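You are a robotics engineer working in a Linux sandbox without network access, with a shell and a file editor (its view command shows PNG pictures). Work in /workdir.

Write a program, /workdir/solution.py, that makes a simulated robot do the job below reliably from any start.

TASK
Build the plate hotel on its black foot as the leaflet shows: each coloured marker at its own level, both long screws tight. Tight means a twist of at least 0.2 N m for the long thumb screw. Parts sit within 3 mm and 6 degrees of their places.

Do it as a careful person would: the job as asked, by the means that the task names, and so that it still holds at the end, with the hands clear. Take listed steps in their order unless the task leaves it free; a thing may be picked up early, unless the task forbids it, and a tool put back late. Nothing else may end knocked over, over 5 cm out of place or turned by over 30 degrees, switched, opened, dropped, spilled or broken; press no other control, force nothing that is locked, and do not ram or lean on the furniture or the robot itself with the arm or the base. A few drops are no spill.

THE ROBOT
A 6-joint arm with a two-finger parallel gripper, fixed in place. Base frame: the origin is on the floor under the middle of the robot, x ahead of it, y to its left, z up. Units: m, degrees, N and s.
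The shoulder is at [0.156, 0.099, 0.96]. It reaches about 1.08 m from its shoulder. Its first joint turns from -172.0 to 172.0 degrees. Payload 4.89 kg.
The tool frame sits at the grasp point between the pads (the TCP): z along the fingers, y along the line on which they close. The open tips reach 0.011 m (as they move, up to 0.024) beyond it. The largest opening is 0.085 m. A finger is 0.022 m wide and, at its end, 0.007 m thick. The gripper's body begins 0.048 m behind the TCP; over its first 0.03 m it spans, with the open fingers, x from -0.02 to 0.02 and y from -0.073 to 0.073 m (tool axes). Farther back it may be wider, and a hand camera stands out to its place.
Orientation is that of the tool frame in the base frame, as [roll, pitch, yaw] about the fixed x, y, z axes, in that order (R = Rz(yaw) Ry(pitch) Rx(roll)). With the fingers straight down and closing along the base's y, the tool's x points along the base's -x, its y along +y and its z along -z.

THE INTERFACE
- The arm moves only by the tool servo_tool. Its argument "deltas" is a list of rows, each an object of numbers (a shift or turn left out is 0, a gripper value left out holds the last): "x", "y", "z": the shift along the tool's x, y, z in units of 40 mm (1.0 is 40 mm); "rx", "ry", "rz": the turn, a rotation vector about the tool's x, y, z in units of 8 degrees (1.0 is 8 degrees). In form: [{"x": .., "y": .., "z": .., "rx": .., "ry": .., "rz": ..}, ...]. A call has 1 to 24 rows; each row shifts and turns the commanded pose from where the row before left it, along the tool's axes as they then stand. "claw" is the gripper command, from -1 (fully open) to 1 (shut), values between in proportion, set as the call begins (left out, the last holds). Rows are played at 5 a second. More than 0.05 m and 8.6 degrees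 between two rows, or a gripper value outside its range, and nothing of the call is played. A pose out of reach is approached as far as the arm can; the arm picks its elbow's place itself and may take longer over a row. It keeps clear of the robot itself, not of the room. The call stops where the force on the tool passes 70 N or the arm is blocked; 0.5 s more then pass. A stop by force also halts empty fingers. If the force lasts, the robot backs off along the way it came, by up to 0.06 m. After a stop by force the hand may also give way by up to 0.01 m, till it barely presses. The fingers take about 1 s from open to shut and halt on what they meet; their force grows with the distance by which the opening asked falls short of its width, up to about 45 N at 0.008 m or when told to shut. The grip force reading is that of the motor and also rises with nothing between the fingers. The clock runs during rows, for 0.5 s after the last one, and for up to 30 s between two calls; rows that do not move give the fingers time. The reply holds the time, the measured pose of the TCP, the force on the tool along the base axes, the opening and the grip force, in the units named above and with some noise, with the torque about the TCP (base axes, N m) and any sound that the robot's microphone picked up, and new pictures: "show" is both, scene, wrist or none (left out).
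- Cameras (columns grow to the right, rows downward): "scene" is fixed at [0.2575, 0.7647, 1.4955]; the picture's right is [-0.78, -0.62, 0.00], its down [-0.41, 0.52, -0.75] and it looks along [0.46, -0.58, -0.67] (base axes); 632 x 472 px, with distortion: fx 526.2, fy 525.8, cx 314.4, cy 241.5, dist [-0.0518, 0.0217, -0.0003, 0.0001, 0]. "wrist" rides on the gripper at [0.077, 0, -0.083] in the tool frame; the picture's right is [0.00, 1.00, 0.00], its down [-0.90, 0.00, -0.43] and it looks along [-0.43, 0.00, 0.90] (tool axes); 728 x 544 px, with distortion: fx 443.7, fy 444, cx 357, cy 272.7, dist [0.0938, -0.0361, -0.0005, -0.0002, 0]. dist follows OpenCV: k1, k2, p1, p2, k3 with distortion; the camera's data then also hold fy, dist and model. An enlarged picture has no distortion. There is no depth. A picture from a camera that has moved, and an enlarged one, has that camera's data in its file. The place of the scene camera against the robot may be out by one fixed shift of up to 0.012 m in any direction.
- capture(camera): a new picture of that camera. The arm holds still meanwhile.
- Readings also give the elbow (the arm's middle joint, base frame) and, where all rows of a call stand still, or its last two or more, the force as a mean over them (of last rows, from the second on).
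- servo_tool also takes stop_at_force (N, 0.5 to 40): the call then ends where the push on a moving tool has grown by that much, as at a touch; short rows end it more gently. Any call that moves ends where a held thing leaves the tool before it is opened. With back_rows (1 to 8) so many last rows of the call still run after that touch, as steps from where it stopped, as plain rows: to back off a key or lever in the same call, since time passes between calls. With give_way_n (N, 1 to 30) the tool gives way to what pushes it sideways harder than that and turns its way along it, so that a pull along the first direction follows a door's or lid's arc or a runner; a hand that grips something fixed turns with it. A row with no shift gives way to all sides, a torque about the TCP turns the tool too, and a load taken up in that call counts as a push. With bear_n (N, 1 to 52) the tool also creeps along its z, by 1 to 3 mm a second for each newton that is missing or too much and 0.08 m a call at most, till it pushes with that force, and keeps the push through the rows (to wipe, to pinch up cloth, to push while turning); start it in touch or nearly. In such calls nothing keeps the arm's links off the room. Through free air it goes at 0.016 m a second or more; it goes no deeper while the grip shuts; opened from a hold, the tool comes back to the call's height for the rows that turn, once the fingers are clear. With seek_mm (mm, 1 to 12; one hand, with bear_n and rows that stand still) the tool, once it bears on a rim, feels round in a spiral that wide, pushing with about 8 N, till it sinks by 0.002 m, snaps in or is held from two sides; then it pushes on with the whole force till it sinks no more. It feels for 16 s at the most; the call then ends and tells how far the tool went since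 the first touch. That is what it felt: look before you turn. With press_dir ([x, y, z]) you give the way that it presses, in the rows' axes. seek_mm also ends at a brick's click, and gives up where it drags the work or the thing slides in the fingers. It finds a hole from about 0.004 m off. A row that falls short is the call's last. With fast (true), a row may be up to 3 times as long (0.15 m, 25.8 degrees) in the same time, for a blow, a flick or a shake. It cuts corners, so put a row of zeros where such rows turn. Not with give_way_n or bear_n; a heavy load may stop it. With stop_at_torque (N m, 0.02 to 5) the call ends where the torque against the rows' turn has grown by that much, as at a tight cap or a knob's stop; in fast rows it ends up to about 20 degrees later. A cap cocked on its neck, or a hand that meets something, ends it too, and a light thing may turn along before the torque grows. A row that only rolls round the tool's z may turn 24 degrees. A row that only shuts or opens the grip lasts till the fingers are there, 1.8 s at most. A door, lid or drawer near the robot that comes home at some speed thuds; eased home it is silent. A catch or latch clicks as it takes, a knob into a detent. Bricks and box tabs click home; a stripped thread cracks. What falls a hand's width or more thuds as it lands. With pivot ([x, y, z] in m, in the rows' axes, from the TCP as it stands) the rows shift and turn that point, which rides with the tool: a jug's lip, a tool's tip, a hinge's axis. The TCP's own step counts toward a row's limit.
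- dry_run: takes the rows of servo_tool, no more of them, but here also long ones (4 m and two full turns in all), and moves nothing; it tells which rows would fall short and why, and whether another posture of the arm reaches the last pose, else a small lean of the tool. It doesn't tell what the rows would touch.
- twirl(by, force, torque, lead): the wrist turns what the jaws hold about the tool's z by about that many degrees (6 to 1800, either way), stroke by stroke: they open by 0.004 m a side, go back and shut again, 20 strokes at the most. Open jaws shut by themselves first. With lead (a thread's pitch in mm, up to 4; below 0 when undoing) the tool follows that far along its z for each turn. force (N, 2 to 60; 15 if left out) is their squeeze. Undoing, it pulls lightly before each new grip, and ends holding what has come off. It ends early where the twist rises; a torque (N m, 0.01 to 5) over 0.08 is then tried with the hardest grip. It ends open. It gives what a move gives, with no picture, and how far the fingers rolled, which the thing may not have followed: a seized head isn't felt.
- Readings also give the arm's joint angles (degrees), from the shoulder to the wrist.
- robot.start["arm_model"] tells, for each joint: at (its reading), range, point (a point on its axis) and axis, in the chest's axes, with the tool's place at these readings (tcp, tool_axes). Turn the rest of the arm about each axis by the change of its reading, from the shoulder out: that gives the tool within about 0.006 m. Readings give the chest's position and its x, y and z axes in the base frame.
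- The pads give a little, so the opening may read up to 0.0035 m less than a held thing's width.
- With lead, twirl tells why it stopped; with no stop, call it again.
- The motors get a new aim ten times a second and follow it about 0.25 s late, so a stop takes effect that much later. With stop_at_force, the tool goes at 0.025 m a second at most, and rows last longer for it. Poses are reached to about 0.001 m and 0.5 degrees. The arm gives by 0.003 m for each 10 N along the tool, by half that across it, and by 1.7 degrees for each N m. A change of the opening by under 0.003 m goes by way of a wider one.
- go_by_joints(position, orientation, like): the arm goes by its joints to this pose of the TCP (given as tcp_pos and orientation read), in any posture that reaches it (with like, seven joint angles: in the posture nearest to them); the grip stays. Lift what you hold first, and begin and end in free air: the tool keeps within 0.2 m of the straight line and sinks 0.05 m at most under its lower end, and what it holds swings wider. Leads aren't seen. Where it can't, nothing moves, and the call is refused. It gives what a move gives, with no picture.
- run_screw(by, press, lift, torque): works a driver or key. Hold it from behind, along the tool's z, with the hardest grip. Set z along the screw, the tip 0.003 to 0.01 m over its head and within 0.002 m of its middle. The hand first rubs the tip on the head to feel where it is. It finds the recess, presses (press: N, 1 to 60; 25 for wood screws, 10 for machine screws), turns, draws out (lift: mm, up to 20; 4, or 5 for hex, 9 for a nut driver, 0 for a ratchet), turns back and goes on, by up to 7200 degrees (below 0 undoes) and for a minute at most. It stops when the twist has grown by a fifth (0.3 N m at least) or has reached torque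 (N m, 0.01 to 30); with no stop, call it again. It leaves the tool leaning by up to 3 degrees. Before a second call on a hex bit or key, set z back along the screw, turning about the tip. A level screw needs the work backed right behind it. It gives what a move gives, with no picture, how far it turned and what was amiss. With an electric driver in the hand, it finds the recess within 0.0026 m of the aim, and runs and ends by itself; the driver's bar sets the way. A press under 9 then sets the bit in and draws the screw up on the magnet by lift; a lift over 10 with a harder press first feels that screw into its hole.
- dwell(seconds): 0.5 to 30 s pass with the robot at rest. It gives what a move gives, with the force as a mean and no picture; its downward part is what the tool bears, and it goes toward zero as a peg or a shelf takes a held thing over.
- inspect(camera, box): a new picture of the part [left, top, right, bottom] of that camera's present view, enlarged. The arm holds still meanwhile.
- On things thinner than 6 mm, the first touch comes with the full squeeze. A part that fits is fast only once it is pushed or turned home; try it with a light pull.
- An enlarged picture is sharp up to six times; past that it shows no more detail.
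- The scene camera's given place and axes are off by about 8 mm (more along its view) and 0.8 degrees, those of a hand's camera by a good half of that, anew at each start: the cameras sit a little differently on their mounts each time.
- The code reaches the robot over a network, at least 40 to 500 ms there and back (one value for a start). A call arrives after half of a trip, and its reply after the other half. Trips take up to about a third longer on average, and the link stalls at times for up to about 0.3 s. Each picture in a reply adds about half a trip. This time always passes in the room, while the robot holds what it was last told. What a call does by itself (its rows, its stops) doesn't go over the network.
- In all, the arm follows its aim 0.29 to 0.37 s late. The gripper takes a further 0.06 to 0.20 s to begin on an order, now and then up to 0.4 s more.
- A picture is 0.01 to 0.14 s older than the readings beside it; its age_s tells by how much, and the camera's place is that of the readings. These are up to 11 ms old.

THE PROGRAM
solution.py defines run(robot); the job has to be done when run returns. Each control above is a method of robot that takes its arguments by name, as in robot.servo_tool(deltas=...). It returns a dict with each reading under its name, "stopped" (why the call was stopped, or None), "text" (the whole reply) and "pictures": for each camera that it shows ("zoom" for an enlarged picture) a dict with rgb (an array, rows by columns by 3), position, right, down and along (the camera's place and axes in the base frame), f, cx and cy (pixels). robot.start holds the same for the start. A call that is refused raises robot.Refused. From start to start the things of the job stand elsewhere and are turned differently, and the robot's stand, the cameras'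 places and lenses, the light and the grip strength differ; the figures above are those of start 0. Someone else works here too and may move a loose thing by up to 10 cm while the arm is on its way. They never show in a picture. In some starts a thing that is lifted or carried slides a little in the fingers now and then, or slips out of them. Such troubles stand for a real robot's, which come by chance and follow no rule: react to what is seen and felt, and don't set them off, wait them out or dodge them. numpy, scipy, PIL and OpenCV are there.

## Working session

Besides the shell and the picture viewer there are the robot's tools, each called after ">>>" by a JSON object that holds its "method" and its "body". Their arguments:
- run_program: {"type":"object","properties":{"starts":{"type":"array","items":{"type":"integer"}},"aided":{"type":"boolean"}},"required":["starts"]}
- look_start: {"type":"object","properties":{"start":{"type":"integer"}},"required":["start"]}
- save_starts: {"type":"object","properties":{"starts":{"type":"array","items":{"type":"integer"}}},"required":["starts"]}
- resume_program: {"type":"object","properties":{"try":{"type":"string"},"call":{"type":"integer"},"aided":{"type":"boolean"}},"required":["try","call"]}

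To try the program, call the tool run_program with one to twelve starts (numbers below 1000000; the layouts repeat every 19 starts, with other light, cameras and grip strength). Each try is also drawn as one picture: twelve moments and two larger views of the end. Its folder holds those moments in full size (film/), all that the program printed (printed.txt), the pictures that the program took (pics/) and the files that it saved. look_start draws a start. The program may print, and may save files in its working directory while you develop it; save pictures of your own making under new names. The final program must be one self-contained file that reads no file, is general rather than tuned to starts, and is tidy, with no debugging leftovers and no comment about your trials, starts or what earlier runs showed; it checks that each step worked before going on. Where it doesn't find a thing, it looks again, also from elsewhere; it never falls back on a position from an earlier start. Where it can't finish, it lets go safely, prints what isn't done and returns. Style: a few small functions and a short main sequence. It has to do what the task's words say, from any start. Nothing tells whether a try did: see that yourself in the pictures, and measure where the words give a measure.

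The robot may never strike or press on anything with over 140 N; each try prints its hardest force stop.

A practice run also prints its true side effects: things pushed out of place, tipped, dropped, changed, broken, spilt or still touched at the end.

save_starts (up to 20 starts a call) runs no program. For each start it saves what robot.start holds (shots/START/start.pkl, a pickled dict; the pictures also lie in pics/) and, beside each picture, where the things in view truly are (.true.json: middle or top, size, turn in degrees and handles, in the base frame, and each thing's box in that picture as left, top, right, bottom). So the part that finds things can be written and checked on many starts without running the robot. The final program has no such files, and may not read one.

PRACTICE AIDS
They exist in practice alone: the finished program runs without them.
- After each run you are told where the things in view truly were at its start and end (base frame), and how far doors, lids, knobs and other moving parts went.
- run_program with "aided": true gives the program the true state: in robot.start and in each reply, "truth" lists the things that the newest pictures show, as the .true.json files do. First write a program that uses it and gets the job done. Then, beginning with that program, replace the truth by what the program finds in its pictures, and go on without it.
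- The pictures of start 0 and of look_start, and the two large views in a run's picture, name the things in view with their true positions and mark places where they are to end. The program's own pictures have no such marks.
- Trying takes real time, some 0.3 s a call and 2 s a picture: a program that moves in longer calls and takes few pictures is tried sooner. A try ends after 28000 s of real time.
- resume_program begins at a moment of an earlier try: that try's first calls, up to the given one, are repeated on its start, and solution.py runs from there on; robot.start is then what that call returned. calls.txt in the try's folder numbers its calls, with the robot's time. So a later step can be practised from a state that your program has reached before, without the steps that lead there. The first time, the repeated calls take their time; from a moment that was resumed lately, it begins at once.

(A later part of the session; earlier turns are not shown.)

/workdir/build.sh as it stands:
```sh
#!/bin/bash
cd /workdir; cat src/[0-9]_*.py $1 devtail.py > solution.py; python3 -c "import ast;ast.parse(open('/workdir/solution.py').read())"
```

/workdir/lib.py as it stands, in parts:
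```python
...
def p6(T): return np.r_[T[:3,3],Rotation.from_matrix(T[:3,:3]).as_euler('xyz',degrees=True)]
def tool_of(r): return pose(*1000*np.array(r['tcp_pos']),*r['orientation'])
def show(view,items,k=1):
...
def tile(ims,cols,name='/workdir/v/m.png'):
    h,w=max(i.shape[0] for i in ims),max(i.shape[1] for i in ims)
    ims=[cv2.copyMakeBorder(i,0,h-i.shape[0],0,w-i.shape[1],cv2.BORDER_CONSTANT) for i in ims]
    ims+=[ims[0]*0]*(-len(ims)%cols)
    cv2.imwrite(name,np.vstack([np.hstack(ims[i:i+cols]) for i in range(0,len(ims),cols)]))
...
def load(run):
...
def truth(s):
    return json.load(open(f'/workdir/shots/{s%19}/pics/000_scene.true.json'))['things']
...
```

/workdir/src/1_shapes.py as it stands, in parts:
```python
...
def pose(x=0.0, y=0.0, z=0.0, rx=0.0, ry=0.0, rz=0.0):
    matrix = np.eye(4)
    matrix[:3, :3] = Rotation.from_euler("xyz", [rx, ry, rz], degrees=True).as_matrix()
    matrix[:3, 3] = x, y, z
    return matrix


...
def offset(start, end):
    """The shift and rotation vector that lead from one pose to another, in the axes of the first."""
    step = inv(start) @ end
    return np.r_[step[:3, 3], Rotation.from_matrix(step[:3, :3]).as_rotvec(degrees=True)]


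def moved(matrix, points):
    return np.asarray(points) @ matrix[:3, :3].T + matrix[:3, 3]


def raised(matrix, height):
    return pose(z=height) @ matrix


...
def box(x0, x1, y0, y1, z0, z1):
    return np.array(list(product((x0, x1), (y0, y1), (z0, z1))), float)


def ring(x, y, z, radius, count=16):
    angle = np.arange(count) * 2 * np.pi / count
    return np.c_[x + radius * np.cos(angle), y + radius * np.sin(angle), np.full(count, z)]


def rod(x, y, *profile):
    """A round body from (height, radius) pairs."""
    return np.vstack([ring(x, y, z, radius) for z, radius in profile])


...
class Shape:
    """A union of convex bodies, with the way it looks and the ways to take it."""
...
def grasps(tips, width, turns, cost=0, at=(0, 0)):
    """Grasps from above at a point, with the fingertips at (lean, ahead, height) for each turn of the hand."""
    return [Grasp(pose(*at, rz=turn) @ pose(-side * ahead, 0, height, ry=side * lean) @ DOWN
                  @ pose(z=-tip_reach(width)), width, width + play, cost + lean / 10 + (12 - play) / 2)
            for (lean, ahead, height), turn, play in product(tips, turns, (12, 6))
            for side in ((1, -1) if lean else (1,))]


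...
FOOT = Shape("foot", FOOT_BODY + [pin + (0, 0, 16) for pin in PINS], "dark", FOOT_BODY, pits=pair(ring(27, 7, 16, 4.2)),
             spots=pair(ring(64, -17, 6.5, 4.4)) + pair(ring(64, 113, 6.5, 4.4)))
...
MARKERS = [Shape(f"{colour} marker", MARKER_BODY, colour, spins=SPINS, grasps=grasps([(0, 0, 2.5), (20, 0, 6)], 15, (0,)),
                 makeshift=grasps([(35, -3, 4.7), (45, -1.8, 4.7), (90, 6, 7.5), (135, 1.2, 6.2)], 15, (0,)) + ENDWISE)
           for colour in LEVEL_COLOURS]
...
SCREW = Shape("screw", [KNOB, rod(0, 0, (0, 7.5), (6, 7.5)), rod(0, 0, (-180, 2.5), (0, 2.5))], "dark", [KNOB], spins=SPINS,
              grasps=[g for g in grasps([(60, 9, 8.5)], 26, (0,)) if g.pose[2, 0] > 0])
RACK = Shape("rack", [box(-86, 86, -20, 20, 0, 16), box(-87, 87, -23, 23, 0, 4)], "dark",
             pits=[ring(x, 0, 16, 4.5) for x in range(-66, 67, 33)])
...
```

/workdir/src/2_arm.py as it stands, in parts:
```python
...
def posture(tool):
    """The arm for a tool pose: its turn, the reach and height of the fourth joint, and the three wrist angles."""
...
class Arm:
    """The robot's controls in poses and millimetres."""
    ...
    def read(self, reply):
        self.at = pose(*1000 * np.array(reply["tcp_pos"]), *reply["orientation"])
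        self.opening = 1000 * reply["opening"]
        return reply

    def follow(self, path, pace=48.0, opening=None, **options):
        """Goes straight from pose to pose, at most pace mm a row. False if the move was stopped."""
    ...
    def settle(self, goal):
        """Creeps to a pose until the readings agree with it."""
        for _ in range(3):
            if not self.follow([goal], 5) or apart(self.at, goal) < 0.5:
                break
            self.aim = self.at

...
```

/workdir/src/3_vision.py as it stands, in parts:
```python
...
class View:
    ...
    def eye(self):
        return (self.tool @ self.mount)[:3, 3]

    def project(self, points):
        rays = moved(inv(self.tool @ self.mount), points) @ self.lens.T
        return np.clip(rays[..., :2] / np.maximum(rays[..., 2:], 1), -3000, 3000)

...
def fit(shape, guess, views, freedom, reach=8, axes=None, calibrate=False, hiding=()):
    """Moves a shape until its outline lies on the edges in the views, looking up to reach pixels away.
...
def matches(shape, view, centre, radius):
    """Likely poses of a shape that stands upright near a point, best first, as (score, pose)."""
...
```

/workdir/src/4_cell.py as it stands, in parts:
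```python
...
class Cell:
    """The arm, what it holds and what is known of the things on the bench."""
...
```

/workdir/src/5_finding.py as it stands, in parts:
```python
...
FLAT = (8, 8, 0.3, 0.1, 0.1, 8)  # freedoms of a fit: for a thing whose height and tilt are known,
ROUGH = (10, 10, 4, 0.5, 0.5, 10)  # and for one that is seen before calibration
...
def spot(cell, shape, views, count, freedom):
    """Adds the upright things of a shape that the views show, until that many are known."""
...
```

```bash
cd /workdir && cat > t3.py <<'E'
from lib import *
ims=[]
for run in ('015_start5','015_start8'):
    log,es,mk=load(run)
    for i in range(len(es)):
        n,e=es[i]
        if 25<1000*e['opening']<29 and posture(tool_of(e)) is not None and abs(tool_of(e)[2,2])<0.6 and e['tcp_pos'][2]>1.05:
            v=mk(i); im=np.clip(v.rgb[:,:,::-1]*130,0,255).astype(np.uint8)
            print(run,i,n,p6(v.tool))
            c=v.project(np.array([[v.tool[0,3],v.tool[1,3],930.]]))[0].astype(int)
            print(c)
            ims.append(cv2.resize(im[300:544,240:500],None,fx=1.5,fy=1.5,interpolation=cv2.INTER_CUBIC))
tile(ims,4)
E
python3 t3.py; head -c 1500 shots/2/pics/000_scene.true.json
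```

```text
015_start5 124 518 [ 777.1  -12.1 1140.   180.   -60.1  105.2]
[352 524]
015_start5 125 522 [ 780.9   16.2 1133.7 -180.   -60.1  105.1]
[352 523]
015_start5 129 548 [ 768.2  -11.1 1141.5  179.6  -60.    89.9]
[351 524]
015_start5 130 553 [ 777.9  -37.4 1133.7  179.6  -60.    90.4]
[351 522]
015_start8 91 378 [ 723.1  -89.  1139.6 -179.7  -59.7  -89.4]
[361 524]
015_start8 92 383 [ 726.9  -60.5 1131.8  179.8  -60.1  -89.5]
[359 525]
015_start8 96 409 [ 722.7 -110.3 1139.9  179.6  -60.1   91. ]
[358 527]
015_start8 97 413 [ 727.  -138.2 1132.7  179.6  -60.1   90.5]
[358 526]
{"time_s": 0.0, "things": [{"name": "red level marker", "centre": [0.653, -0.154, 0.748], "size": [0.015, 0.015, 0.025], "yaw": 59.0, "tilt": 90, "foot_top_z": [0.739, 0.756], "box": [365, 197, 373, 206]}, {"name": "hotel shelf", "centre": [0.626, 0.104, 0.749], "size": [0.102, 0.205, 0.018], "yaw": -90.0, "tilt": 0, "foot_top_z": [0.74, 0.758], "box": [262, 238, 361, 319]}, {"name": "spacer block", "centre": [0.881, 0.055, 0.761], "size": [0.102, 0.066, 0.043], "yaw": 63.0, "tilt": 0, "foot_top_z": [0.74, 0.783], "box": [211, 190, 263, 227]}, {"name": "yellow level marker", "centre": [0.543, -0.062, 0.752], "size": [0.015, 0.015, 0.025], "yaw": -1.0, "tilt": 0, "foot_top_z": [0.74, 0.765], "box": [387, 237, 395, 248]}, {"name": "hotel shelf", "centre": [0.663, -0.215, 0.749], "size": [0.102, 0.205, 0.018], "yaw": -93.0, "tilt": 0, "foot_top_z": [0.74, 0.758], "box": [331, 156, 415, 216]}, {"name": "spacer block", "centre": [0.851, -0.184, 0.761], "size": [0.102, 0.066, 0.043], "yaw": 6.0, "tilt": 0, "foot_top_z": [0.74, 0.783], "box": [283, 143, 331, 174]}, {"name": "green level marker", "centre": [0.55, -0.128, 0.752], "size": [0.015, 0.015, 0.025], "yaw": -120.0, "tilt": 0, "foot_top_z":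 [0.74, 0.765], "box": [398, 218, 406, 228]}, {"name": "hotel shelf", "centre": [0.636, 0.24, 0.749], "size": [0.102, 0.205, 0.018], "yaw": -81.0, "tilt": 0, "foot_top_z": [0.74, 0.758], "box": [212, 281, 319, 364]}, {"name": "spacer block", "centre": [0.964, 0.212, 0.761], "size": [0.102, 
```

View /workdir/v/m.png

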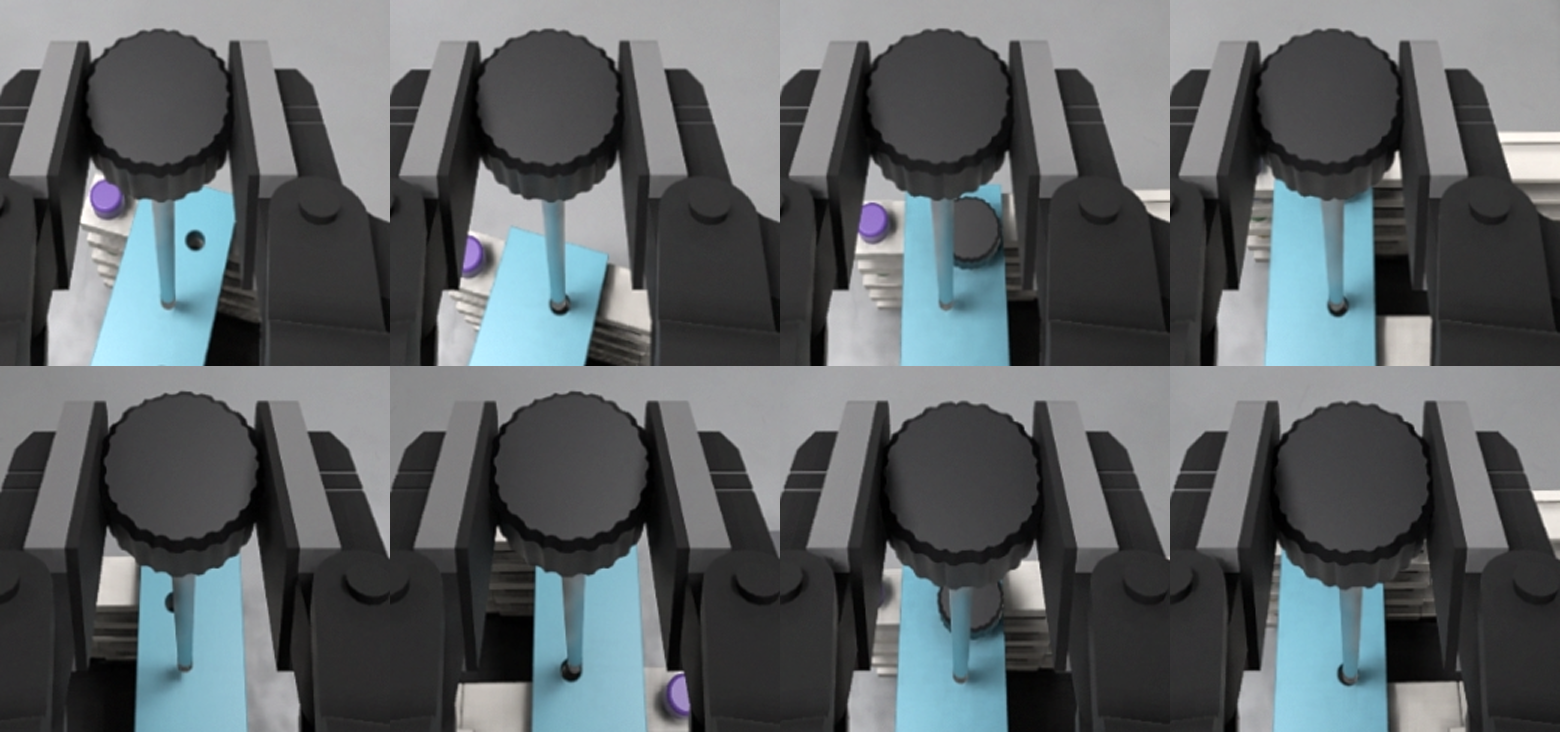

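```bash
cd /workdir && cat > t3.py <<'E'
from lib import *
ims=[]
for run,idx in (('015_start5',(124,129)),('015_start8',(91,96))):
    log,es,mk=load(run)
    for i in idx:
        v=mk(i)
        g=SCREW.grasps[0]
        W=v.tool@inv(g.pose)
        for nm,TIP in (('dark',Shape("tip", [rod(0, 0, (-180, 2.0),(-179,2.5), (-130, 2.5))], "dark")),):
            w,q=fit(TIP,W,[v],(.1,.1,.1,2,2,0),8,W@pose(z=13))
            print(run,i,offset(W@pose(z=-180),w@pose(z=-180)),q)
            c=v.project(moved(w,[(0,0,-180)]))[0].astype(int)
            k=6
            ims.append(show(v,[(TIP,w)],k)[(c[1]-45)*k:(c[1]+20)*k,(c[0]-30)*k:(c[0]+30)*k])
            ims.append(show(v,[],k)[(c[1]-45)*k:(c[1]+20)*k,(c[0]-30)*k:(c[0]+30)*k])
tile(ims,4)
E
python3 t3.py
```

```text
015_start5 124 [ 0.8 -0.4  0.  -0.1 -0.2 -0. ] 0.8064516129032258
015_start5 129 [ 1.2 -1.4  0.  -0.4 -0.3 -0. ] 0.7419354838709677
015_start8 91 [-1.8  1.6  0.   0.5  0.5  0. ] 0.8
015_start8 96 [ 2.1 -0.3  0.  -0.1 -0.6  0. ] 0.6774193548387096
```

View /workdir/v/m.png

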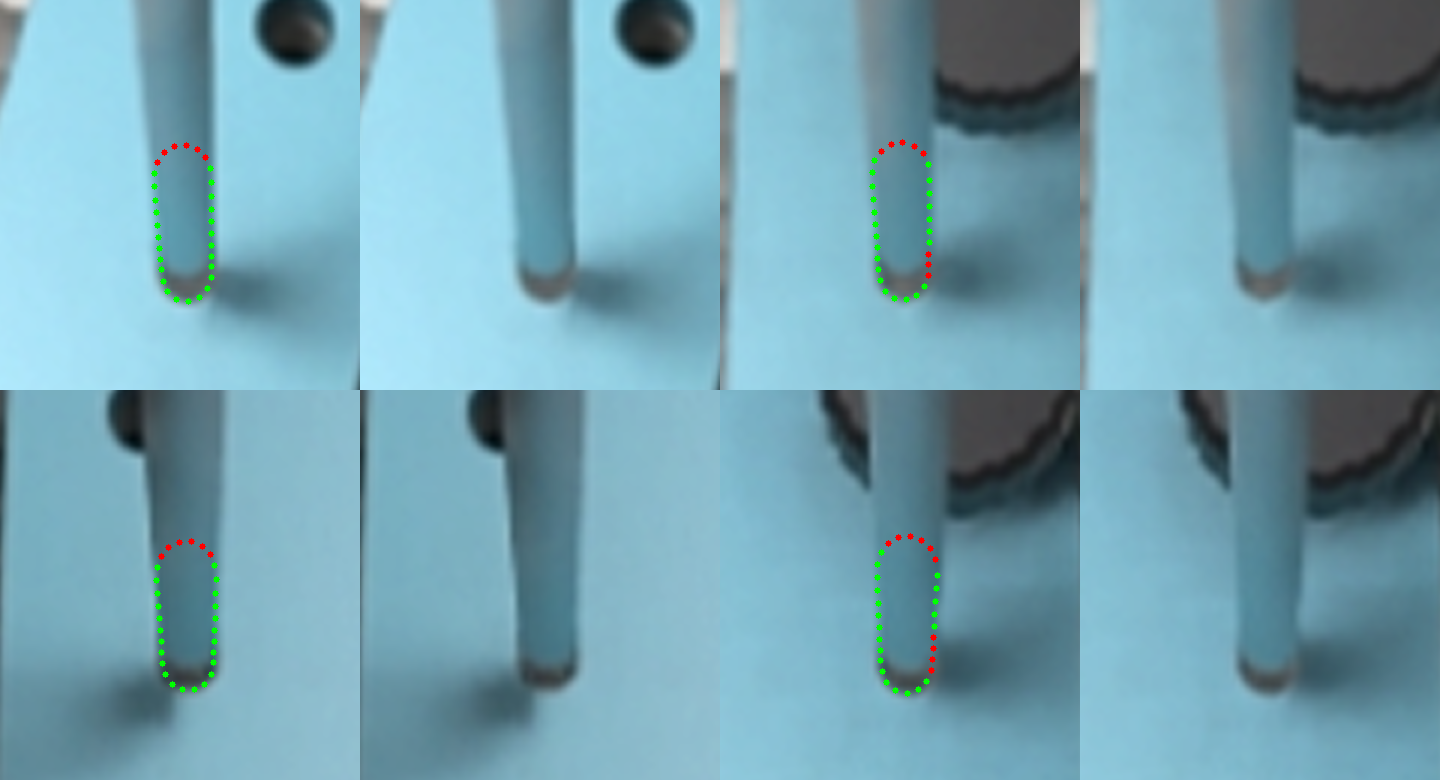

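```bash
cd /workdir && cat > t3.py <<'E'
from lib import *
ims=[]
for s in range(10):
    log,es,mk=load(f'014_start{s}')
    vs=[mk(i) for i in range(len(es))]
    t=[x for x in truth(s) if 'foot' in x['name']][0]
    close=[v for v in vs if v.eye[2]<1120]
    rk=[x for x in truth(s) if 'rack' in x['name'] or 'holder' in x['name'] or 'tray' in x['name']]
    # foot
    g=pose(*(1000*np.array(t['centre'][:2])),740,rz=t['yaw'])@pose(y=-46.8)
    F,q=fit(FOOT,g,close,(2,2,1,0,0,1),5)
    R,qr=fit(RACK,F@pose(y=-122),close,FLAT)
    out=[]
    for x in range(-66,67,33):
        H=Shape('h',[box(-1,1,-1,1,0,1)],'dark',[rod(900,0,(0,1),(1,1))],pits=[ring(0,0,16,4.5)])
        w,qq=fit(H,R@pose(x),close,(3,3,0,0,0,0),4)
        out.append((round(offset(F,w)[0],1),round(offset(F,w)[1],1),round(qq,1)))
    print(s,len(close),round(q,2),offset(F,R),round(qr,2),[tuple(map(float,o)) for o in out])
E
python3 t3.py; python3 -c "
from lib import *
for t in truth(2): print(t['name'],t['centre'],t['size'],t['yaw'],t['tilt'])"
```

```text
red level marker [0.653, -0.154, 0.748] [0.015, 0.015, 0.025] 59.0 90
hotel shelf [0.626, 0.104, 0.749] [0.102, 0.205, 0.018] -90.0 0
spacer block [0.881, 0.055, 0.761] [0.102, 0.066, 0.043] 63.0 0
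yellow level marker [0.543, -0.062, 0.752] [0.015, 0.015, 0.025] -1.0 0
hotel shelf [0.663, -0.215, 0.749] [0.102, 0.205, 0.018] -93.0 0
spacer block [0.851, -0.184, 0.761] [0.102, 0.066, 0.043] 6.0 0
green level marker [0.55, -0.128, 0.752] [0.015, 0.015, 0.025] -120.0 0
hotel shelf [0.636, 0.24, 0.749] [0.102, 0.205, 0.018] -81.0 0
spacer block [0.964, 0.212, 0.761] [0.102, 0.066, 0.043] -1.0 0
blue level marker [0.512, 0.015, 0.752] [0.015, 0.015, 0.025] -19.0 0
hotel shelf [0.658, -0.338, 0.749] [0.102, 0.205, 0.018] -91.0 0
spacer block [0.9, -0.399, 0.761] [0.102, 0.066, 0.043] -146.0 0
purple level marker [0.606, -0.051, 0.758] [0.015, 0.015, 0.025] -90.0 0
hotel shelf [0.645, 0.389, 0.749] [0.102, 0.205, 0.018] -90.0 0
head block [0.721, -0.469, 0.747] [0.102, 0.044, 0.014] -35.0 0
long thumb screw [0.832, 0.435, 0.846] [0.027, 0.027, 0.201] -58.0 1Traceback (most recent call last):
  File "/workdir/t3.py", line 6, in <module>
    t=[x for x in truth(s) if 'foot' in x['name']][0]
      ~~~~~~~~~~~~~~~~~~~~~~~~~~~~~~~~~~~~~~~~~~~~^^^
IndexError: list index out of range
```

```bash
cd /workdir && cat > t3.py <<'E'
from lib import *
ims=[]
for s in range(10):
    log,es,mk=load(f'014_start{s}')
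    vs=[mk(i) for i in range(len(es))]
    close=vs[5:9]
    c=Cell(FakeRobot); spot(c,FOOT,vs[:1],1,ROUGH)
    if not c.things: print(s,'no');continue
    F,q=fit(FOOT,c.things[0].pose,close,(5,5,3,0,0,3),12)
    F,q=fit(FOOT,F,close,(2,2,1,0,0,1),4)
    R,qr=fit(RACK,F@pose(y=-122),close,FLAT)
    out=[]
    for x in range(-66,67,33):
        H=Shape('h',[box(-1,1,-1,1,0,1)],'dark',[rod(900,0,(0,1),(1,1))],pits=[ring(0,0,16,4.5)])
        try: w,qq=fit(H,R@pose(x),close,(3,3,0,0,0,0),4)
        except Exception as e: print(e); continue
        out.append((round(offset(F,w)[0],1),round(offset(F,w)[1],1),round(qq,1)))
    print(s,round(q,2),offset(F,R),round(qr,2),[tuple(map(float,o)) for o in out])
    if s in (5,2):
        for v in close[:2]:
            p=v.project(moved(R,[(0,0,16)]))[0].astype(int); k=3
            im=show(v,[(RACK,R)],k); x0=max(p[0]-150,0); y0=max(p[1]-110,0)
            ims.append(im[y0*k:(y0+220)*k,x0*k:(x0+300)*k])
tile(ims,2)
E
python3 t3.py
```

```text
0 0.98 [   0.1 -121.6    0.2    0.     0.    -0. ] 0.85 [(-65.8, -121.7, 1.0), (-32.8, -121.7, 1.0), (0.1, -121.8, 1.0), (33.1, -121.8, 1.0), (66.0, -121.7, 1.0)]
1 0.95 [  -0.1 -121.6    0.1    0.     0.    -0. ] 0.83 [(-65.9, -121.6, 1.0), (-33.0, -121.6, 1.0), (-0.1, -121.6, 1.0), (32.9, -121.6, 1.0), (65.8, -121.6, 1.0)]
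2 0.97 [   1.5 -113.8    0.     0.     0.     0.2] 0.71 [(-64.3, -114.2, 0.9), (-31.3, -114.0, 1.0), (1.5, -113.8, 0.0), (34.5, -113.7, 1.0), (67.4, -113.6, 1.0)]
3 0.95 [  -0.1 -121.5    0.3    0.     0.    -0.1] 0.89 [(-65.9, -121.6, 1.0), (-33.0, -121.6, 1.0), (-0.1, -121.6, 1.0), (32.9, -121.6, 1.0), (65.8, -121.6, 1.0)]
4 0.98 [  -0.2 -121.6    0.2    0.     0.    -0.1] 0.84 [(-66.0, -121.6, 0.9), (-33.0, -121.8, 1.0), (-0.2, -121.9, 1.0), (32.8, -121.9, 1.0), (65.8, -121.9, 1.0)]
5 0.97 [   0.1 -121.6    0.3    0.     0.    -0. ] 0.85 [(-65.9, -121.7, 1.0), (-32.9, -121.8, 1.0), (0.1, -121.7, 1.0), (33.0, -121.7, 1.0), (66.0, -121.7, 1.0)]
6 0.96 [  -0.1 -121.5    0.4    0.     0.    -0.1] 0.83 [(-66.0, -121.6, 0.9), (-33.1, -121.8, 1.0), (-0.1, -122.0, 1.0), (32.9, -122.0, 1.0), (65.9, -121.9, 1.0)]
7 0.92 [  -0.  -121.5    0.3    0.     0.    -0. ] 0.82 [(-65.9, -121.6, 1.0), (-32.9, -121.6, 1.0), (-0.0, -121.6, 1.0), (33.0, -121.6, 1.0), (65.9, -121.6, 1.0)]
8 0.99 [  -0.  -121.5    0.4    0.     0.    -0.1] 0.84 [(-65.8, -121.7, 1.0), (-32.9, -121.7, 1.0), (-0.0, -121.7, 1.0), (33.0, -121.7, 1.0), (65.9, -121.7, 1.0)]
9 0.91 [   3.7 -121.     0.    -0.    -0.    -4.1] 0.1 [(-62.4, -116.2, 0.2), (-29.2, -118.5, 0.1), (4.0, -121.0, 0.1), (36.2, -123.4, 0.1), (70.4, -125.8, 0.1)]
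```

View /workdir/v/m.png

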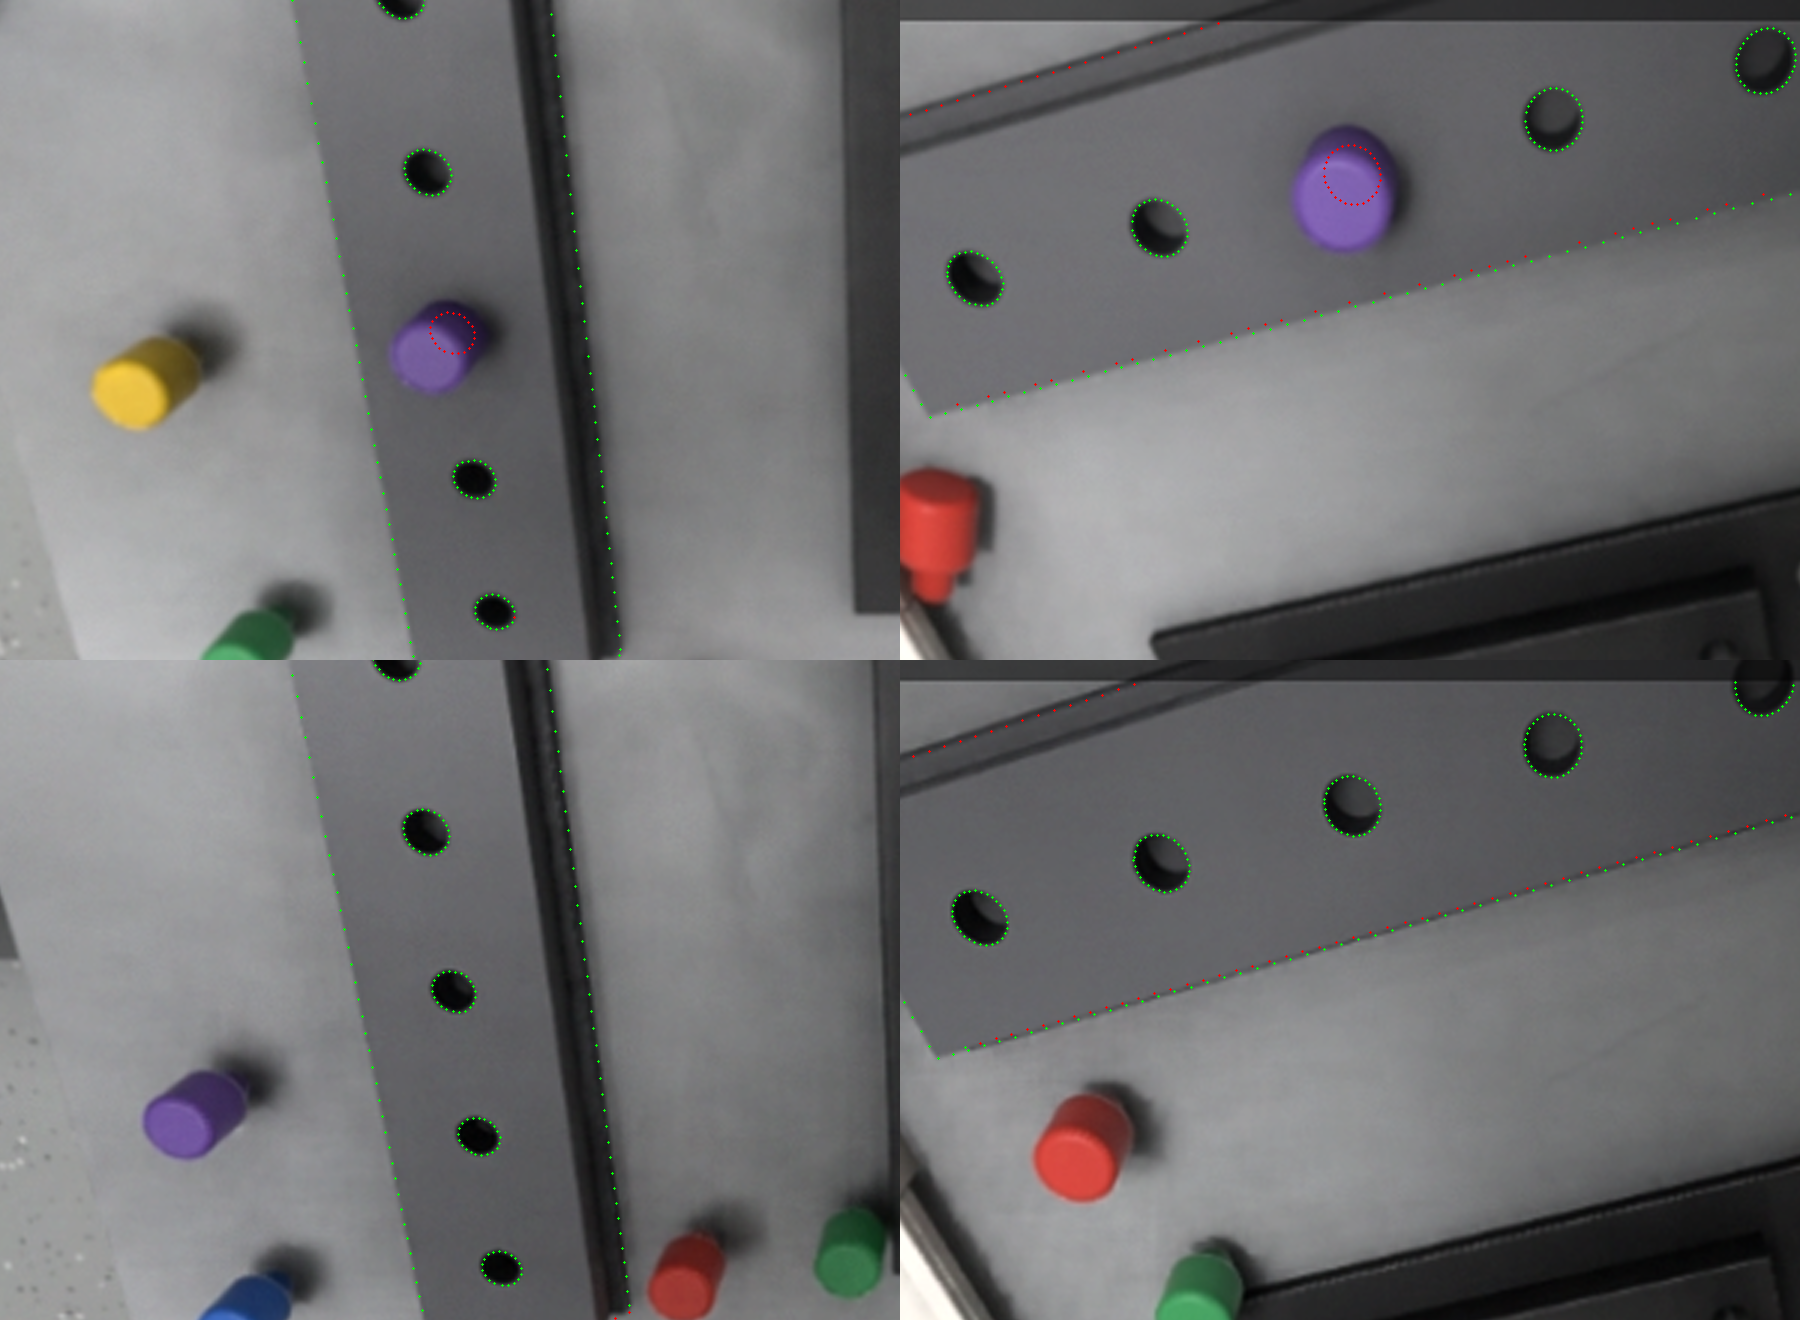

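```bash
cd /workdir && cat > t3.py <<'E'
from lib import *
ims=[]
log,es,mk=load('015_start5')
for i,(n,e) in enumerate(es):
    if 13<1000*e['opening']<28 and 190<e['t']<930: print(i,n,e['t'],round(1000*e['opening'],1),p6(tool_of(e)))
E
python3 t3.py
```

```text
22 60 197.6 20.4 [ 891.3  239.3  834.7  179.    29.9 -179.9]
23 62 210.6 27.7 [ 722.3  -65.2  823.9 -179.7   19.9 -143. ]
24 70 225.1 14.8 [ 649.1   58.7  806.3 -179.7   20.2  -90. ]
25 75 231.8 14.8 [648.4  58.  807.1 179.4  19.3 -90.3]
26 81 240.2 14.8 [647.3  57.2 807.7 179.8  19.7 -90. ]
27 86 247.0 14.8 [649.4  56.3 807.3 179.6  20.1 -90.1]
28 92 255.2 14.8 [646.5  55.8 807.1 179.9  20.8 -90. ]
29 99 265.3 27.4 [646.6  59.2 830.9 179.9  20.8 -89.9]
33 117 303.6 27.6 [ 682.9  -70.1  823.1 -180.    19.9 -172.4]
34 124 316.6 14.7 [ 726.3   30.9  819.8  179.8   20.1 -150.3]
35 131 327.4 27.6 [ 725.4   32.1  841.   179.6   20.3 -150.4]
51 192 482.3 27.7 [ 557.2  109.3  823.9 -180.    20.5 -128.8]
52 198 493.8 14.9 [ 725.5   31.   854.  -179.8   20.2 -150.1]
53 205 504.6 27.4 [ 723.3   30.7  876.9  179.6   19.7 -150.2]
60 241 578.0 27.7 [646.1  70.8 830.8 179.9  20.  107.8]
61 249 593.1 14.9 [725.3  41.9 891.8 180.   20.1 149.9]
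62 255 601.1 14.5 [724.1  39.8 891.9 180.   18.9 149.9]
63 260 608.1 14.5 [722.7  40.3 893.  180.   19.8 150.3]
64 266 617.6 27.6 [ 725.2   40.9  914.9 -179.9   21.   150.4]
77 293 708.4 27.5 [723.8  44.9 912.6 179.8  32.1 142.3]
78 301 723.5 14.7 [ 648.2  -58.1  805.2 -179.5   19.8   90.2]
79 307 731.9 14.7 [ 647.6  -58.1  803.3 -179.9   23.3   89.8]
80 313 739.9 14.7 [648.6 -58.2 802.7 179.8  25.   89.7]
81 318 746.8 14.7 [650.  -58.9 801.7 179.5  25.4  90.1]
82 324 754.9 14.7 [647.  -58.1 801.8 179.6  25.4  90. ]
83 330 763.1 14.7 [649.1 -56.9 802.7 179.9  26.2  89.8]
96 366 873.6 27.1 [ 728.5   30.4  914.8 -180.    20.  -150.1]
97 374 889.2 14.8 [649.8 -42.6 805.  179.9  19.9 -89.7]
98 381 899.6 27.5 [ 647.8  -40.   828.  -179.9   20.6  -90.1]
99 383 904.5 27.5 [ 648.7  -42.1  830.6 -179.8   20.1  -88.2]
100 389 917.9 15.0 [ 724.5   31.3  891.2  179.8   20.  -149.6]
101 395 927.5 26.9 [ 724.7   30.7  913.8  179.9   19.9 -150. ]
```

```bash
cd /workdir && cat > t3.py <<'E'
from lib import *
ims=[]
log,es,mk=load('015_start5')
G=[g for g in MARKERS[0].grasps if g.pose[2,2]>-.99 and g.opening>25]
def crop(v,shape,w,k=4,r=55):
    p=v.project(moved(w,[(0,0,4)]))[0].astype(int)
    return show(v,[(shape,w)],k)[max(p[1]-r,0)*k:(p[1]+r)*k,(p[0]-r)*k:(p[0]+r)*k]
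for i,c in ((23,2),(24,2),(29,2),(34,0),(35,0),(61,2),(64,2),(78,2)):
    v=mk(i); sh=MARKERS[c]
    best_=[]
    for g in G:
        W=v.tool@inv(g.pose)
        if W[2,2]<.98: continue
        if v.e['opening']>.02: W=raised(W,-45); w,q=fit(sh,W,[v],FLAT,8)
        else: w,q=fit(sh,W,[v],(4,.6,3,1,5,1),12,v.tool@pose(z=15))
        print(i,p6(W),offset(W,w),round(q,2)); ims.append(crop(v,sh,w))
tile(ims,4)
E
python3 t3.py
```

```text
23 [729.  -60.4 750.2  -0.3   0.1  36.9] [-0.9 -0.7 -0.   0.   0.  -0.6] 0.96
24 [649.3  67.1 777.6  -0.3  -0.2  89.9] [ 0.7 -0.3 -1.5 -0.2 -0.7 -0. ] 0.93
29 [646.5  67.9 757.3   0.1  -0.8  90.1] [-3.8 -2.1  0.   0.  -0.   0.4] 0.7
34 [733.5  35.1 791.1   0.2  -0.1  29.8] [ 0.4 -0.4 -0.4 -0.3  0.2 -0. ] 1.0
35 [732.6  36.4 767.3   0.4  -0.3  29.7] [ 2.2 -1.4  0.  -0.  -0.  -0.6] 0.72
61 [732.5  37.7 863.1   0.   -0.1 -30.1] [ 1.5 -0.3 -1.5 -0.2 -1.2 -0. ] 0.83
64 [732.8  36.5 841.3  -0.1  -1.  -29.6] [-0.1 -0.3 -0.   0.  -0.   0.5] 0.6
78 [648.  -66.3 776.5  -0.5   0.2 -90. ] [-2.1 -0.1  1.8 -0.1  3.5 -0. ] 0.86
```

View /workdir/v/m.png

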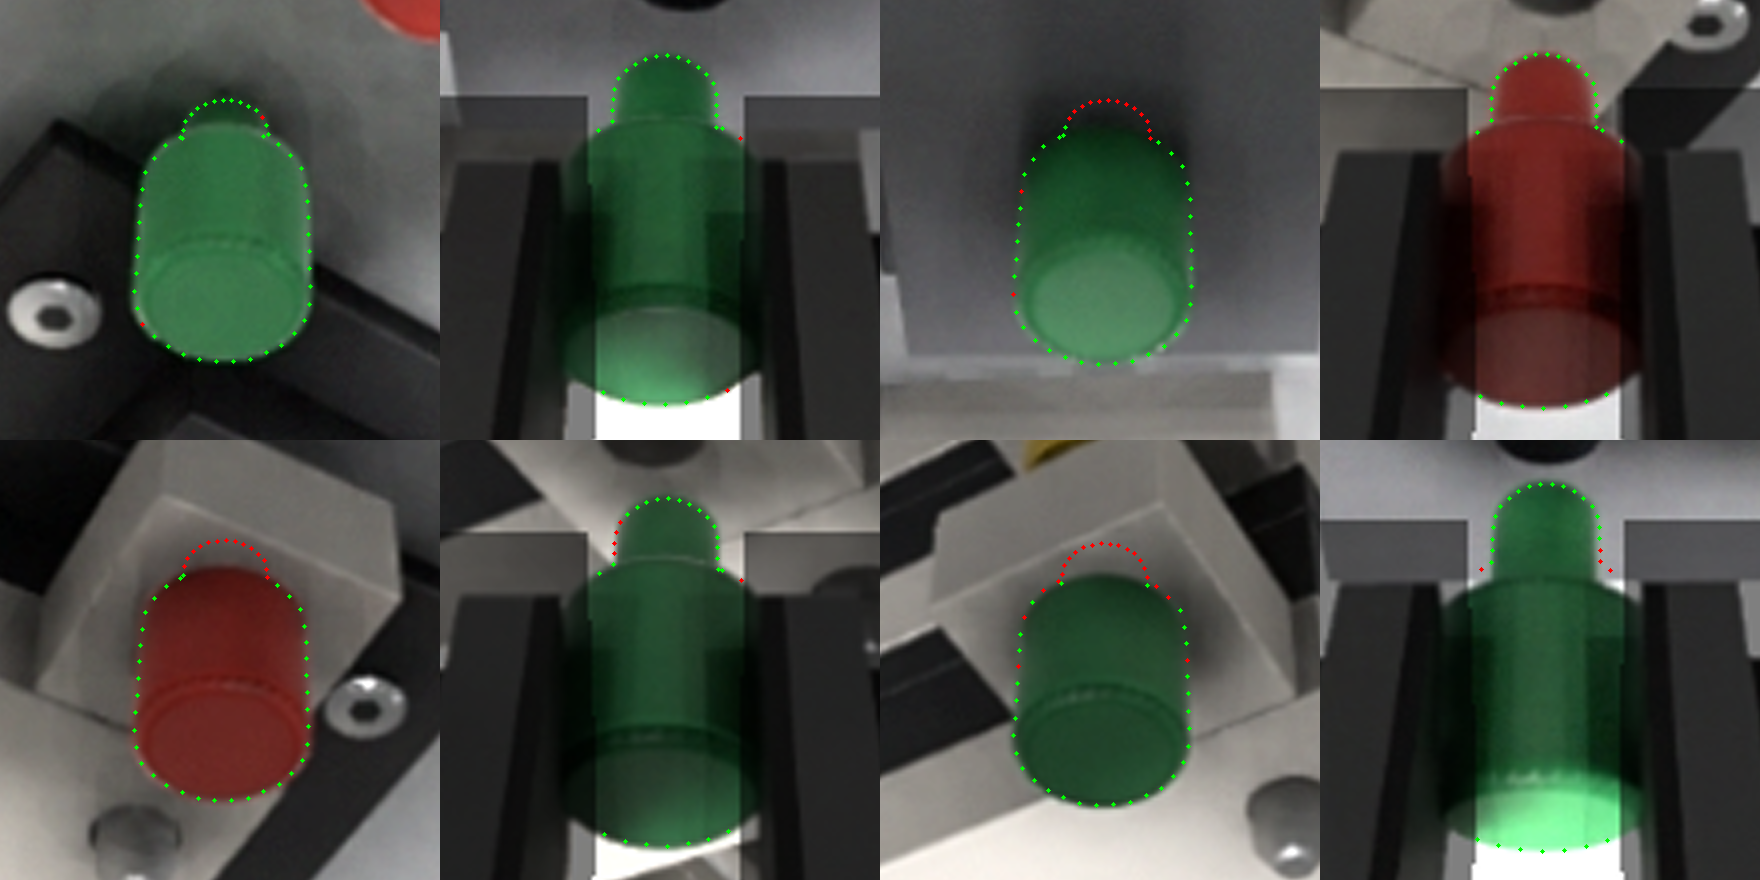

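```bash
cd /workdir && sed -n 68,76p runs/015_start5/calls.txt | cut -c1-200; cat > exp_seek.py <<'E'

def run(robot):
    arm=Arm(robot); base=arm.at.copy()
    for dx,dy in ((3,-1),(-3,-1),(0,2),(0,-4.5),(2,1.5),(-0.8,-1.2)):
        tool=pose(dx,dy)@base
        arm.settle(raised(tool,-6)); arm.follow([raised(tool,-24)],3,stop_at_force=5)
        print('touch',(dx,dy),arm.at[:3,3]-base[:3,3])
        r=arm.read(robot.servo_tool(deltas=[{}],bear_n=8,seek_mm=5,press_dir=(-arm.at[2,:3]).tolist(),show='wrist')); arm.aim=arm.at
        print('seek',arm.at[:3,3]-base[:3,3],r['t'],r['ft_force'],[l for l in r['text'].split('\n') if 'felt' in l or 'stopped' in l or 'touch' in l or 'seek' in l])
        arm.follow([pose(z=base[2,3]-arm.at[2,3])@arm.at],5)
        arm.follow([base],5)
        robot.servo_tool(deltas=[{}],show='wrist')
E
./build.sh exp_seek.py
```

```text
68 220.7 s servo_tool
69 224.0 s servo_tool
70 225.1 s servo_tool
71 226.4 s servo_tool
72 227.6 s servo_tool
73 229.4 s servo_tool
74 230.7 s servo_tool
75 231.8 s servo_tool
76 233.6 s servo_tool
```

>>> {"method": "resume_program", "body": {"try": "015_start5", "call": 70}}

```text
start 5: the program ran to its end; ended at 320 s after 45 calls; force stops 0; side effects: hotel marker is still touched; picture: runs/016_start5/film.png
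truly, at the start (base frame, m): red level marker middle [0.69, -0.068, 0.752], turned -58.0 degrees; hotel shelf middle [0.705, 0.157, 0.749], turned -87.0 degrees; spacer block middle [0.898, 0.143, 0.761], turned -28.0 degrees; yellow level marker middle [0.562, 0.116, 0.752], turned -16.0 degrees; hotel shelf middle [0.695, -0.16, 0.749], turned -90.0 degrees; spacer block middle [0.872, -0.143, 0.761], turned 171.0 degrees; green level marker middle [0.728, -0.062, 0.752], turned -106.0 degrees; hotel shelf middle [0.703, 0.298, 0.749], turned -90.0 degrees; spacer block middle [0.912, 0.299, 0.761], turned 113.0 degrees; blue level marker middle [0.588, -0.079, 0.752], turned -89.0 degrees; hotel shelf middle [0.684, -0.303, 0.749], turned -80.0 degrees; spacer block middle [0.932, -0.324, 0.761], turned 174.0 degrees; purple level marker middle [0.589, -0.027, 0.752], turned -142.0 degrees; hotel shelf middle [0.689, 0.445, 0.749], turned -85.0 degrees; head block middle [0.695, -0.523, 0.747], turned -63.0 degrees; long thumb screw middle [0.908, 0.462, 0.846], turned -116.0 degrees
truly, at the end (base frame, m): hotel shelf middle [0.705, 0.157, 0.749], turned -87.0 degrees; spacer block middle [0.899, 0.146, 0.761], turned -29.0 degrees; yellow level marker middle [0.562, 0.116, 0.752], turned -16.0 degrees; hotel shelf middle [0.695, -0.16, 0.749], turned -90.0 degrees; spacer block middle [0.872, -0.143, 0.761], turned 171.0 degrees; green level marker middle [0.649, 0.066, 0.781], turned -46.0 degrees; hotel shelf middle [0.703, 0.298, 0.749], turned -90.0 degrees; spacer block middle [0.879, 0.282, 0.761], turned 90.0 degrees; blue level marker middle [0.588, -0.079, 0.752], turned -89.0 degrees; spacer block middle [0.932, -0.324, 0.761], turned 174.0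 degrees; purple level marker middle [0.589, -0.027, 0.752], turned -142.0 degrees; hotel shelf middle [0.689, 0.445, 0.749], turned -85.0 degrees; head block middle [0.695, -0.523, 0.747], turned -63.0 degrees; long thumb screw middle [0.908, 0.462, 0.846], turned -116.0 degrees; long thumb screw middle [0.882, 0.408, 0.846], turned -116.0 degrees; marker block middle [0.649, -0.004, 0.748], turned -91.0 degrees
']
   [19] t=261.0 stopped: stopped in row 5: the force on the tool changed by as much as was asked; the commanded pose now lies on the row's line, as far along as the tool got [0.6, -0.8, 1.0]
touch (0, 2) [  0.2   1.6 -11.3]
   [20] t=265.4 stopped: stopped in row 1: it sank and bears again, or is held from two sides; the commanded pose is now the measured one [-0.8, -0.4, 0.7]
seek [ -1.6   1.1 -21.5] 265.4 [-0.8, -0.4, 0.7] ['the tool went since the first touch: [-0.0015, -0.0002, -0.01]', 'stopped in row 1: it sank and bears again, or is held from two sides; the commanded pose is now the measured one']
   [27] t=275.1 stopped: stopped in row 4: the force on the tool changed by as much as was asked; the commanded pose now lies on the row's line, as far along as the tool got [0.5, 0.2, 0.1]
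touch (0, -4.5) [  1.2  -4.1 -11.2]
   [28] t=286.6 stopped: stopped in row 1: it sank and bears again, or is held from two sides; the commanded pose is now the measured one [0.1, -0.5, 0.4]
seek [ -0.1   0.4 -21.9] 286.6 [0.1, -0.5, 0.4] ['the tool went since the first touch: [-0.0012, 0.0046, -0.0105]', 'stopped in row 1: it sank and bears again, or is held from two sides; the commanded pose is now the measured one']
   [34] t=295.5 stopped: stopped in row 4: the force on the tool changed by as much as was asked; the commanded pose now lies on the row's line, as far along as the tool got [0.7, -0.3, 0.6]
touch (2, 1.5) [  2.7   0.9 -11.8]
   [35] t=300.4 stopped: stopped in row 1: it sank and bears again, or is held from two sides; the commanded pose is now the measured one [-0.3, 0.3, 0.5]
seek [ -0.1   1.6 -21.7] 300.4 [-0.3, 0.3, 0.5] ['the tool went since the first touch: [-0.0027, 0.0004, -0.01]', 'stopped in row 1: it sank and bears again, or is held from two sides; the commanded pose is now the measured one']
   [41] t=309.0 stopped: stopped in row 4: the force on the tool changed by as much as was asked; the commanded pose now lies on the row's line, as far along as the tool got [0.1, -0.4, 0.8]
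touch (-0.8, -1.2) [ -1.   -1.5 -11.9]
   [42] t=315.6 stopped: stopped in row 1: it sank and bears again, or is held from two sides; the commanded pose is now the measured one [-0.4, 0.3, 0.5]
seek [  1.2  -2.7 -22.2] 315.6 [-0.4, 0.3, 0.5] ['the tool went since the first touch: [0.0022, -0.0011, -0.0102]', 'stopped in row 1: it sank and bears again, or is held from two sides; the commanded pose is now the measured one']
calls 45 sim 320.0 real 129 cpu 1 from 6320
```

```bash
cd /workdir && cat > t3.py <<'E'
from lib import *
ims=[]
for s in range(10):
    log,es,mk=load(f'014_start{s}')
    vs=[mk(i) for i in range(len(es))]
    close=vs[5:9]
    c=Cell(FakeRobot); spot(c,FOOT,vs[:1],1,ROUGH)
    F,q=fit(FOOT,c.things[0].pose,close,(5,5,3,0,0,3),12)
    F,q=fit(FOOT,F,close,(2,2,1,0,0,1),4); c.bench=F[2,3]; c.things[0].pose=F
    out=[]
    for v in vs[1:5]:
        for sc,w in matches(RACK,v,np.r_[moved(F,(0,-122,0))[:2],c.bench],110)[:2]:
            w,q=fit(RACK,w,[v],FLAT,6)
            if q>.5: out.append((round(float(sc),2),round(float(q),2),offset(F,w)[[0,1,5]]))
    print(s,out)
    if s==9: ims=[show(vs[5],[]),show(vs[6],[])]
tile(ims,2)
log,es,mk=load('015_start5')
for n in (29,30,31,139,140,141): print(n,{k:log[n-1][k] for k in ('t','opening','tcp_pos','stopped')},log[n-1]['kw'].get('claw'),len(log[n-1]['kw']['deltas']))
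E
python3 t3.py
```

```text
0 [(0.85, 0.84, array([   0.9, -122.4, -179.9])), (0.92, 0.86, array([   0.1, -122.2, -180. ]))]
1 [(0.92, 0.83, array([   0.2, -123.2,  180. ])), (0.87, 0.7, array([  -0. , -122.7,  180. ])), (0.68, 0.57, array([  33.1, -122.9,  179.7]))]
2 [(0.85, 0.64, array([   0.4, -113.2, -179.8])), (0.84, 0.6, array([   0.8, -115.6, -179.6])), (0.57, 0.73, array([   1.7, -118.7, -179.5]))]
3 [(0.88, 0.81, array([   0.2, -122.6,  179.8])), (0.87, 0.79, array([   0.2, -122. , -179.7]))]
4 [(0.89, 0.81, array([  -0.3, -123.4,  179.9])), (0.92, 0.72, array([   1.1, -122.5, -179.9])), (0.57, 0.77, array([   1.2, -121.6, -179.8]))]
5 [(0.85, 0.79, array([   1. , -123. ,  179.9])), (0.77, 0.68, array([   0.2, -121.4, -179.8])), (0.58, 0.79, array([  -0.4, -120.1, -179.8]))]
6 [(0.82, 0.8, array([  -0.6, -123.7,  179.9])), (0.82, 0.73, array([  -0.2, -123. , -179.9])), (0.77, 0.52, array([   1. , -123.6,  179.9]))]
7 [(0.87, 0.77, array([   0.5, -123. ,  179.9])), (0.86, 0.73, array([   0.1, -122.7, -179.9])), (0.69, 0.59, array([  33.3, -122.6, -179.7])), (0.64, 0.7, array([   1. , -121.7, -180. ]))]
8 [(0.91, 0.71, array([  -0. , -123. , -179.9])), (0.77, 0.71, array([  -0.4, -122. , -179.8])), (0.55, 0.74, array([  -0.5, -121.8, -179.8]))]
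9 [(0.39, 0.65, array([50.7, -5.9, 90.1])), (0.99, 0.81, array([   6.2, -105.7,  175.7])), (0.93, 0.74, array([   5.8, -106. ,  175.9])), (0.71, 0.57, array([  38.8, -108.2,  176.1])), (0.71, 0.81, array([   6.6, -106.1,  175.9])), (0.66, 0.55, array([ -25.9, -103.7,  175.8]))]
29 {'t': 101.4, 'opening': 0.0441, 'tcp_pos': [0.8929, 0.1322, 0.7653], 'stopped': None} 1.0 1
30 {'t': 103.9, 'opening': 0.0, 'tcp_pos': [0.8919, 0.1314, 0.7884], 'stopped': 'stopped in row 5: the held thing left the tool; the commanded pose is now the measured one'} None 5
31 {'t': 111.0, 'opening': 0.0853, 'tcp_pos': [0.6792, 0.4202, 1.2406], 'stopped': None} -1.0 24
139 {'t': 344.1, 'opening': 0.0446, 'tcp_pos': [0.8728, -0.1325, 0.79], 'stopped': None} None 5
140 {'t': 345.3, 'opening': 0.0003, 'tcp_pos': [0.873, -0.1326, 0.789], 'stopped': 'stopped in row 2: the held thing left the tool; the commanded pose is now the measured one'} None 19
141 {'t': 353.1, 'opening': 0.085, 'tcp_pos': [0.7852, -0.3319, 1.0498], 'stopped': None} -1.0 24
```

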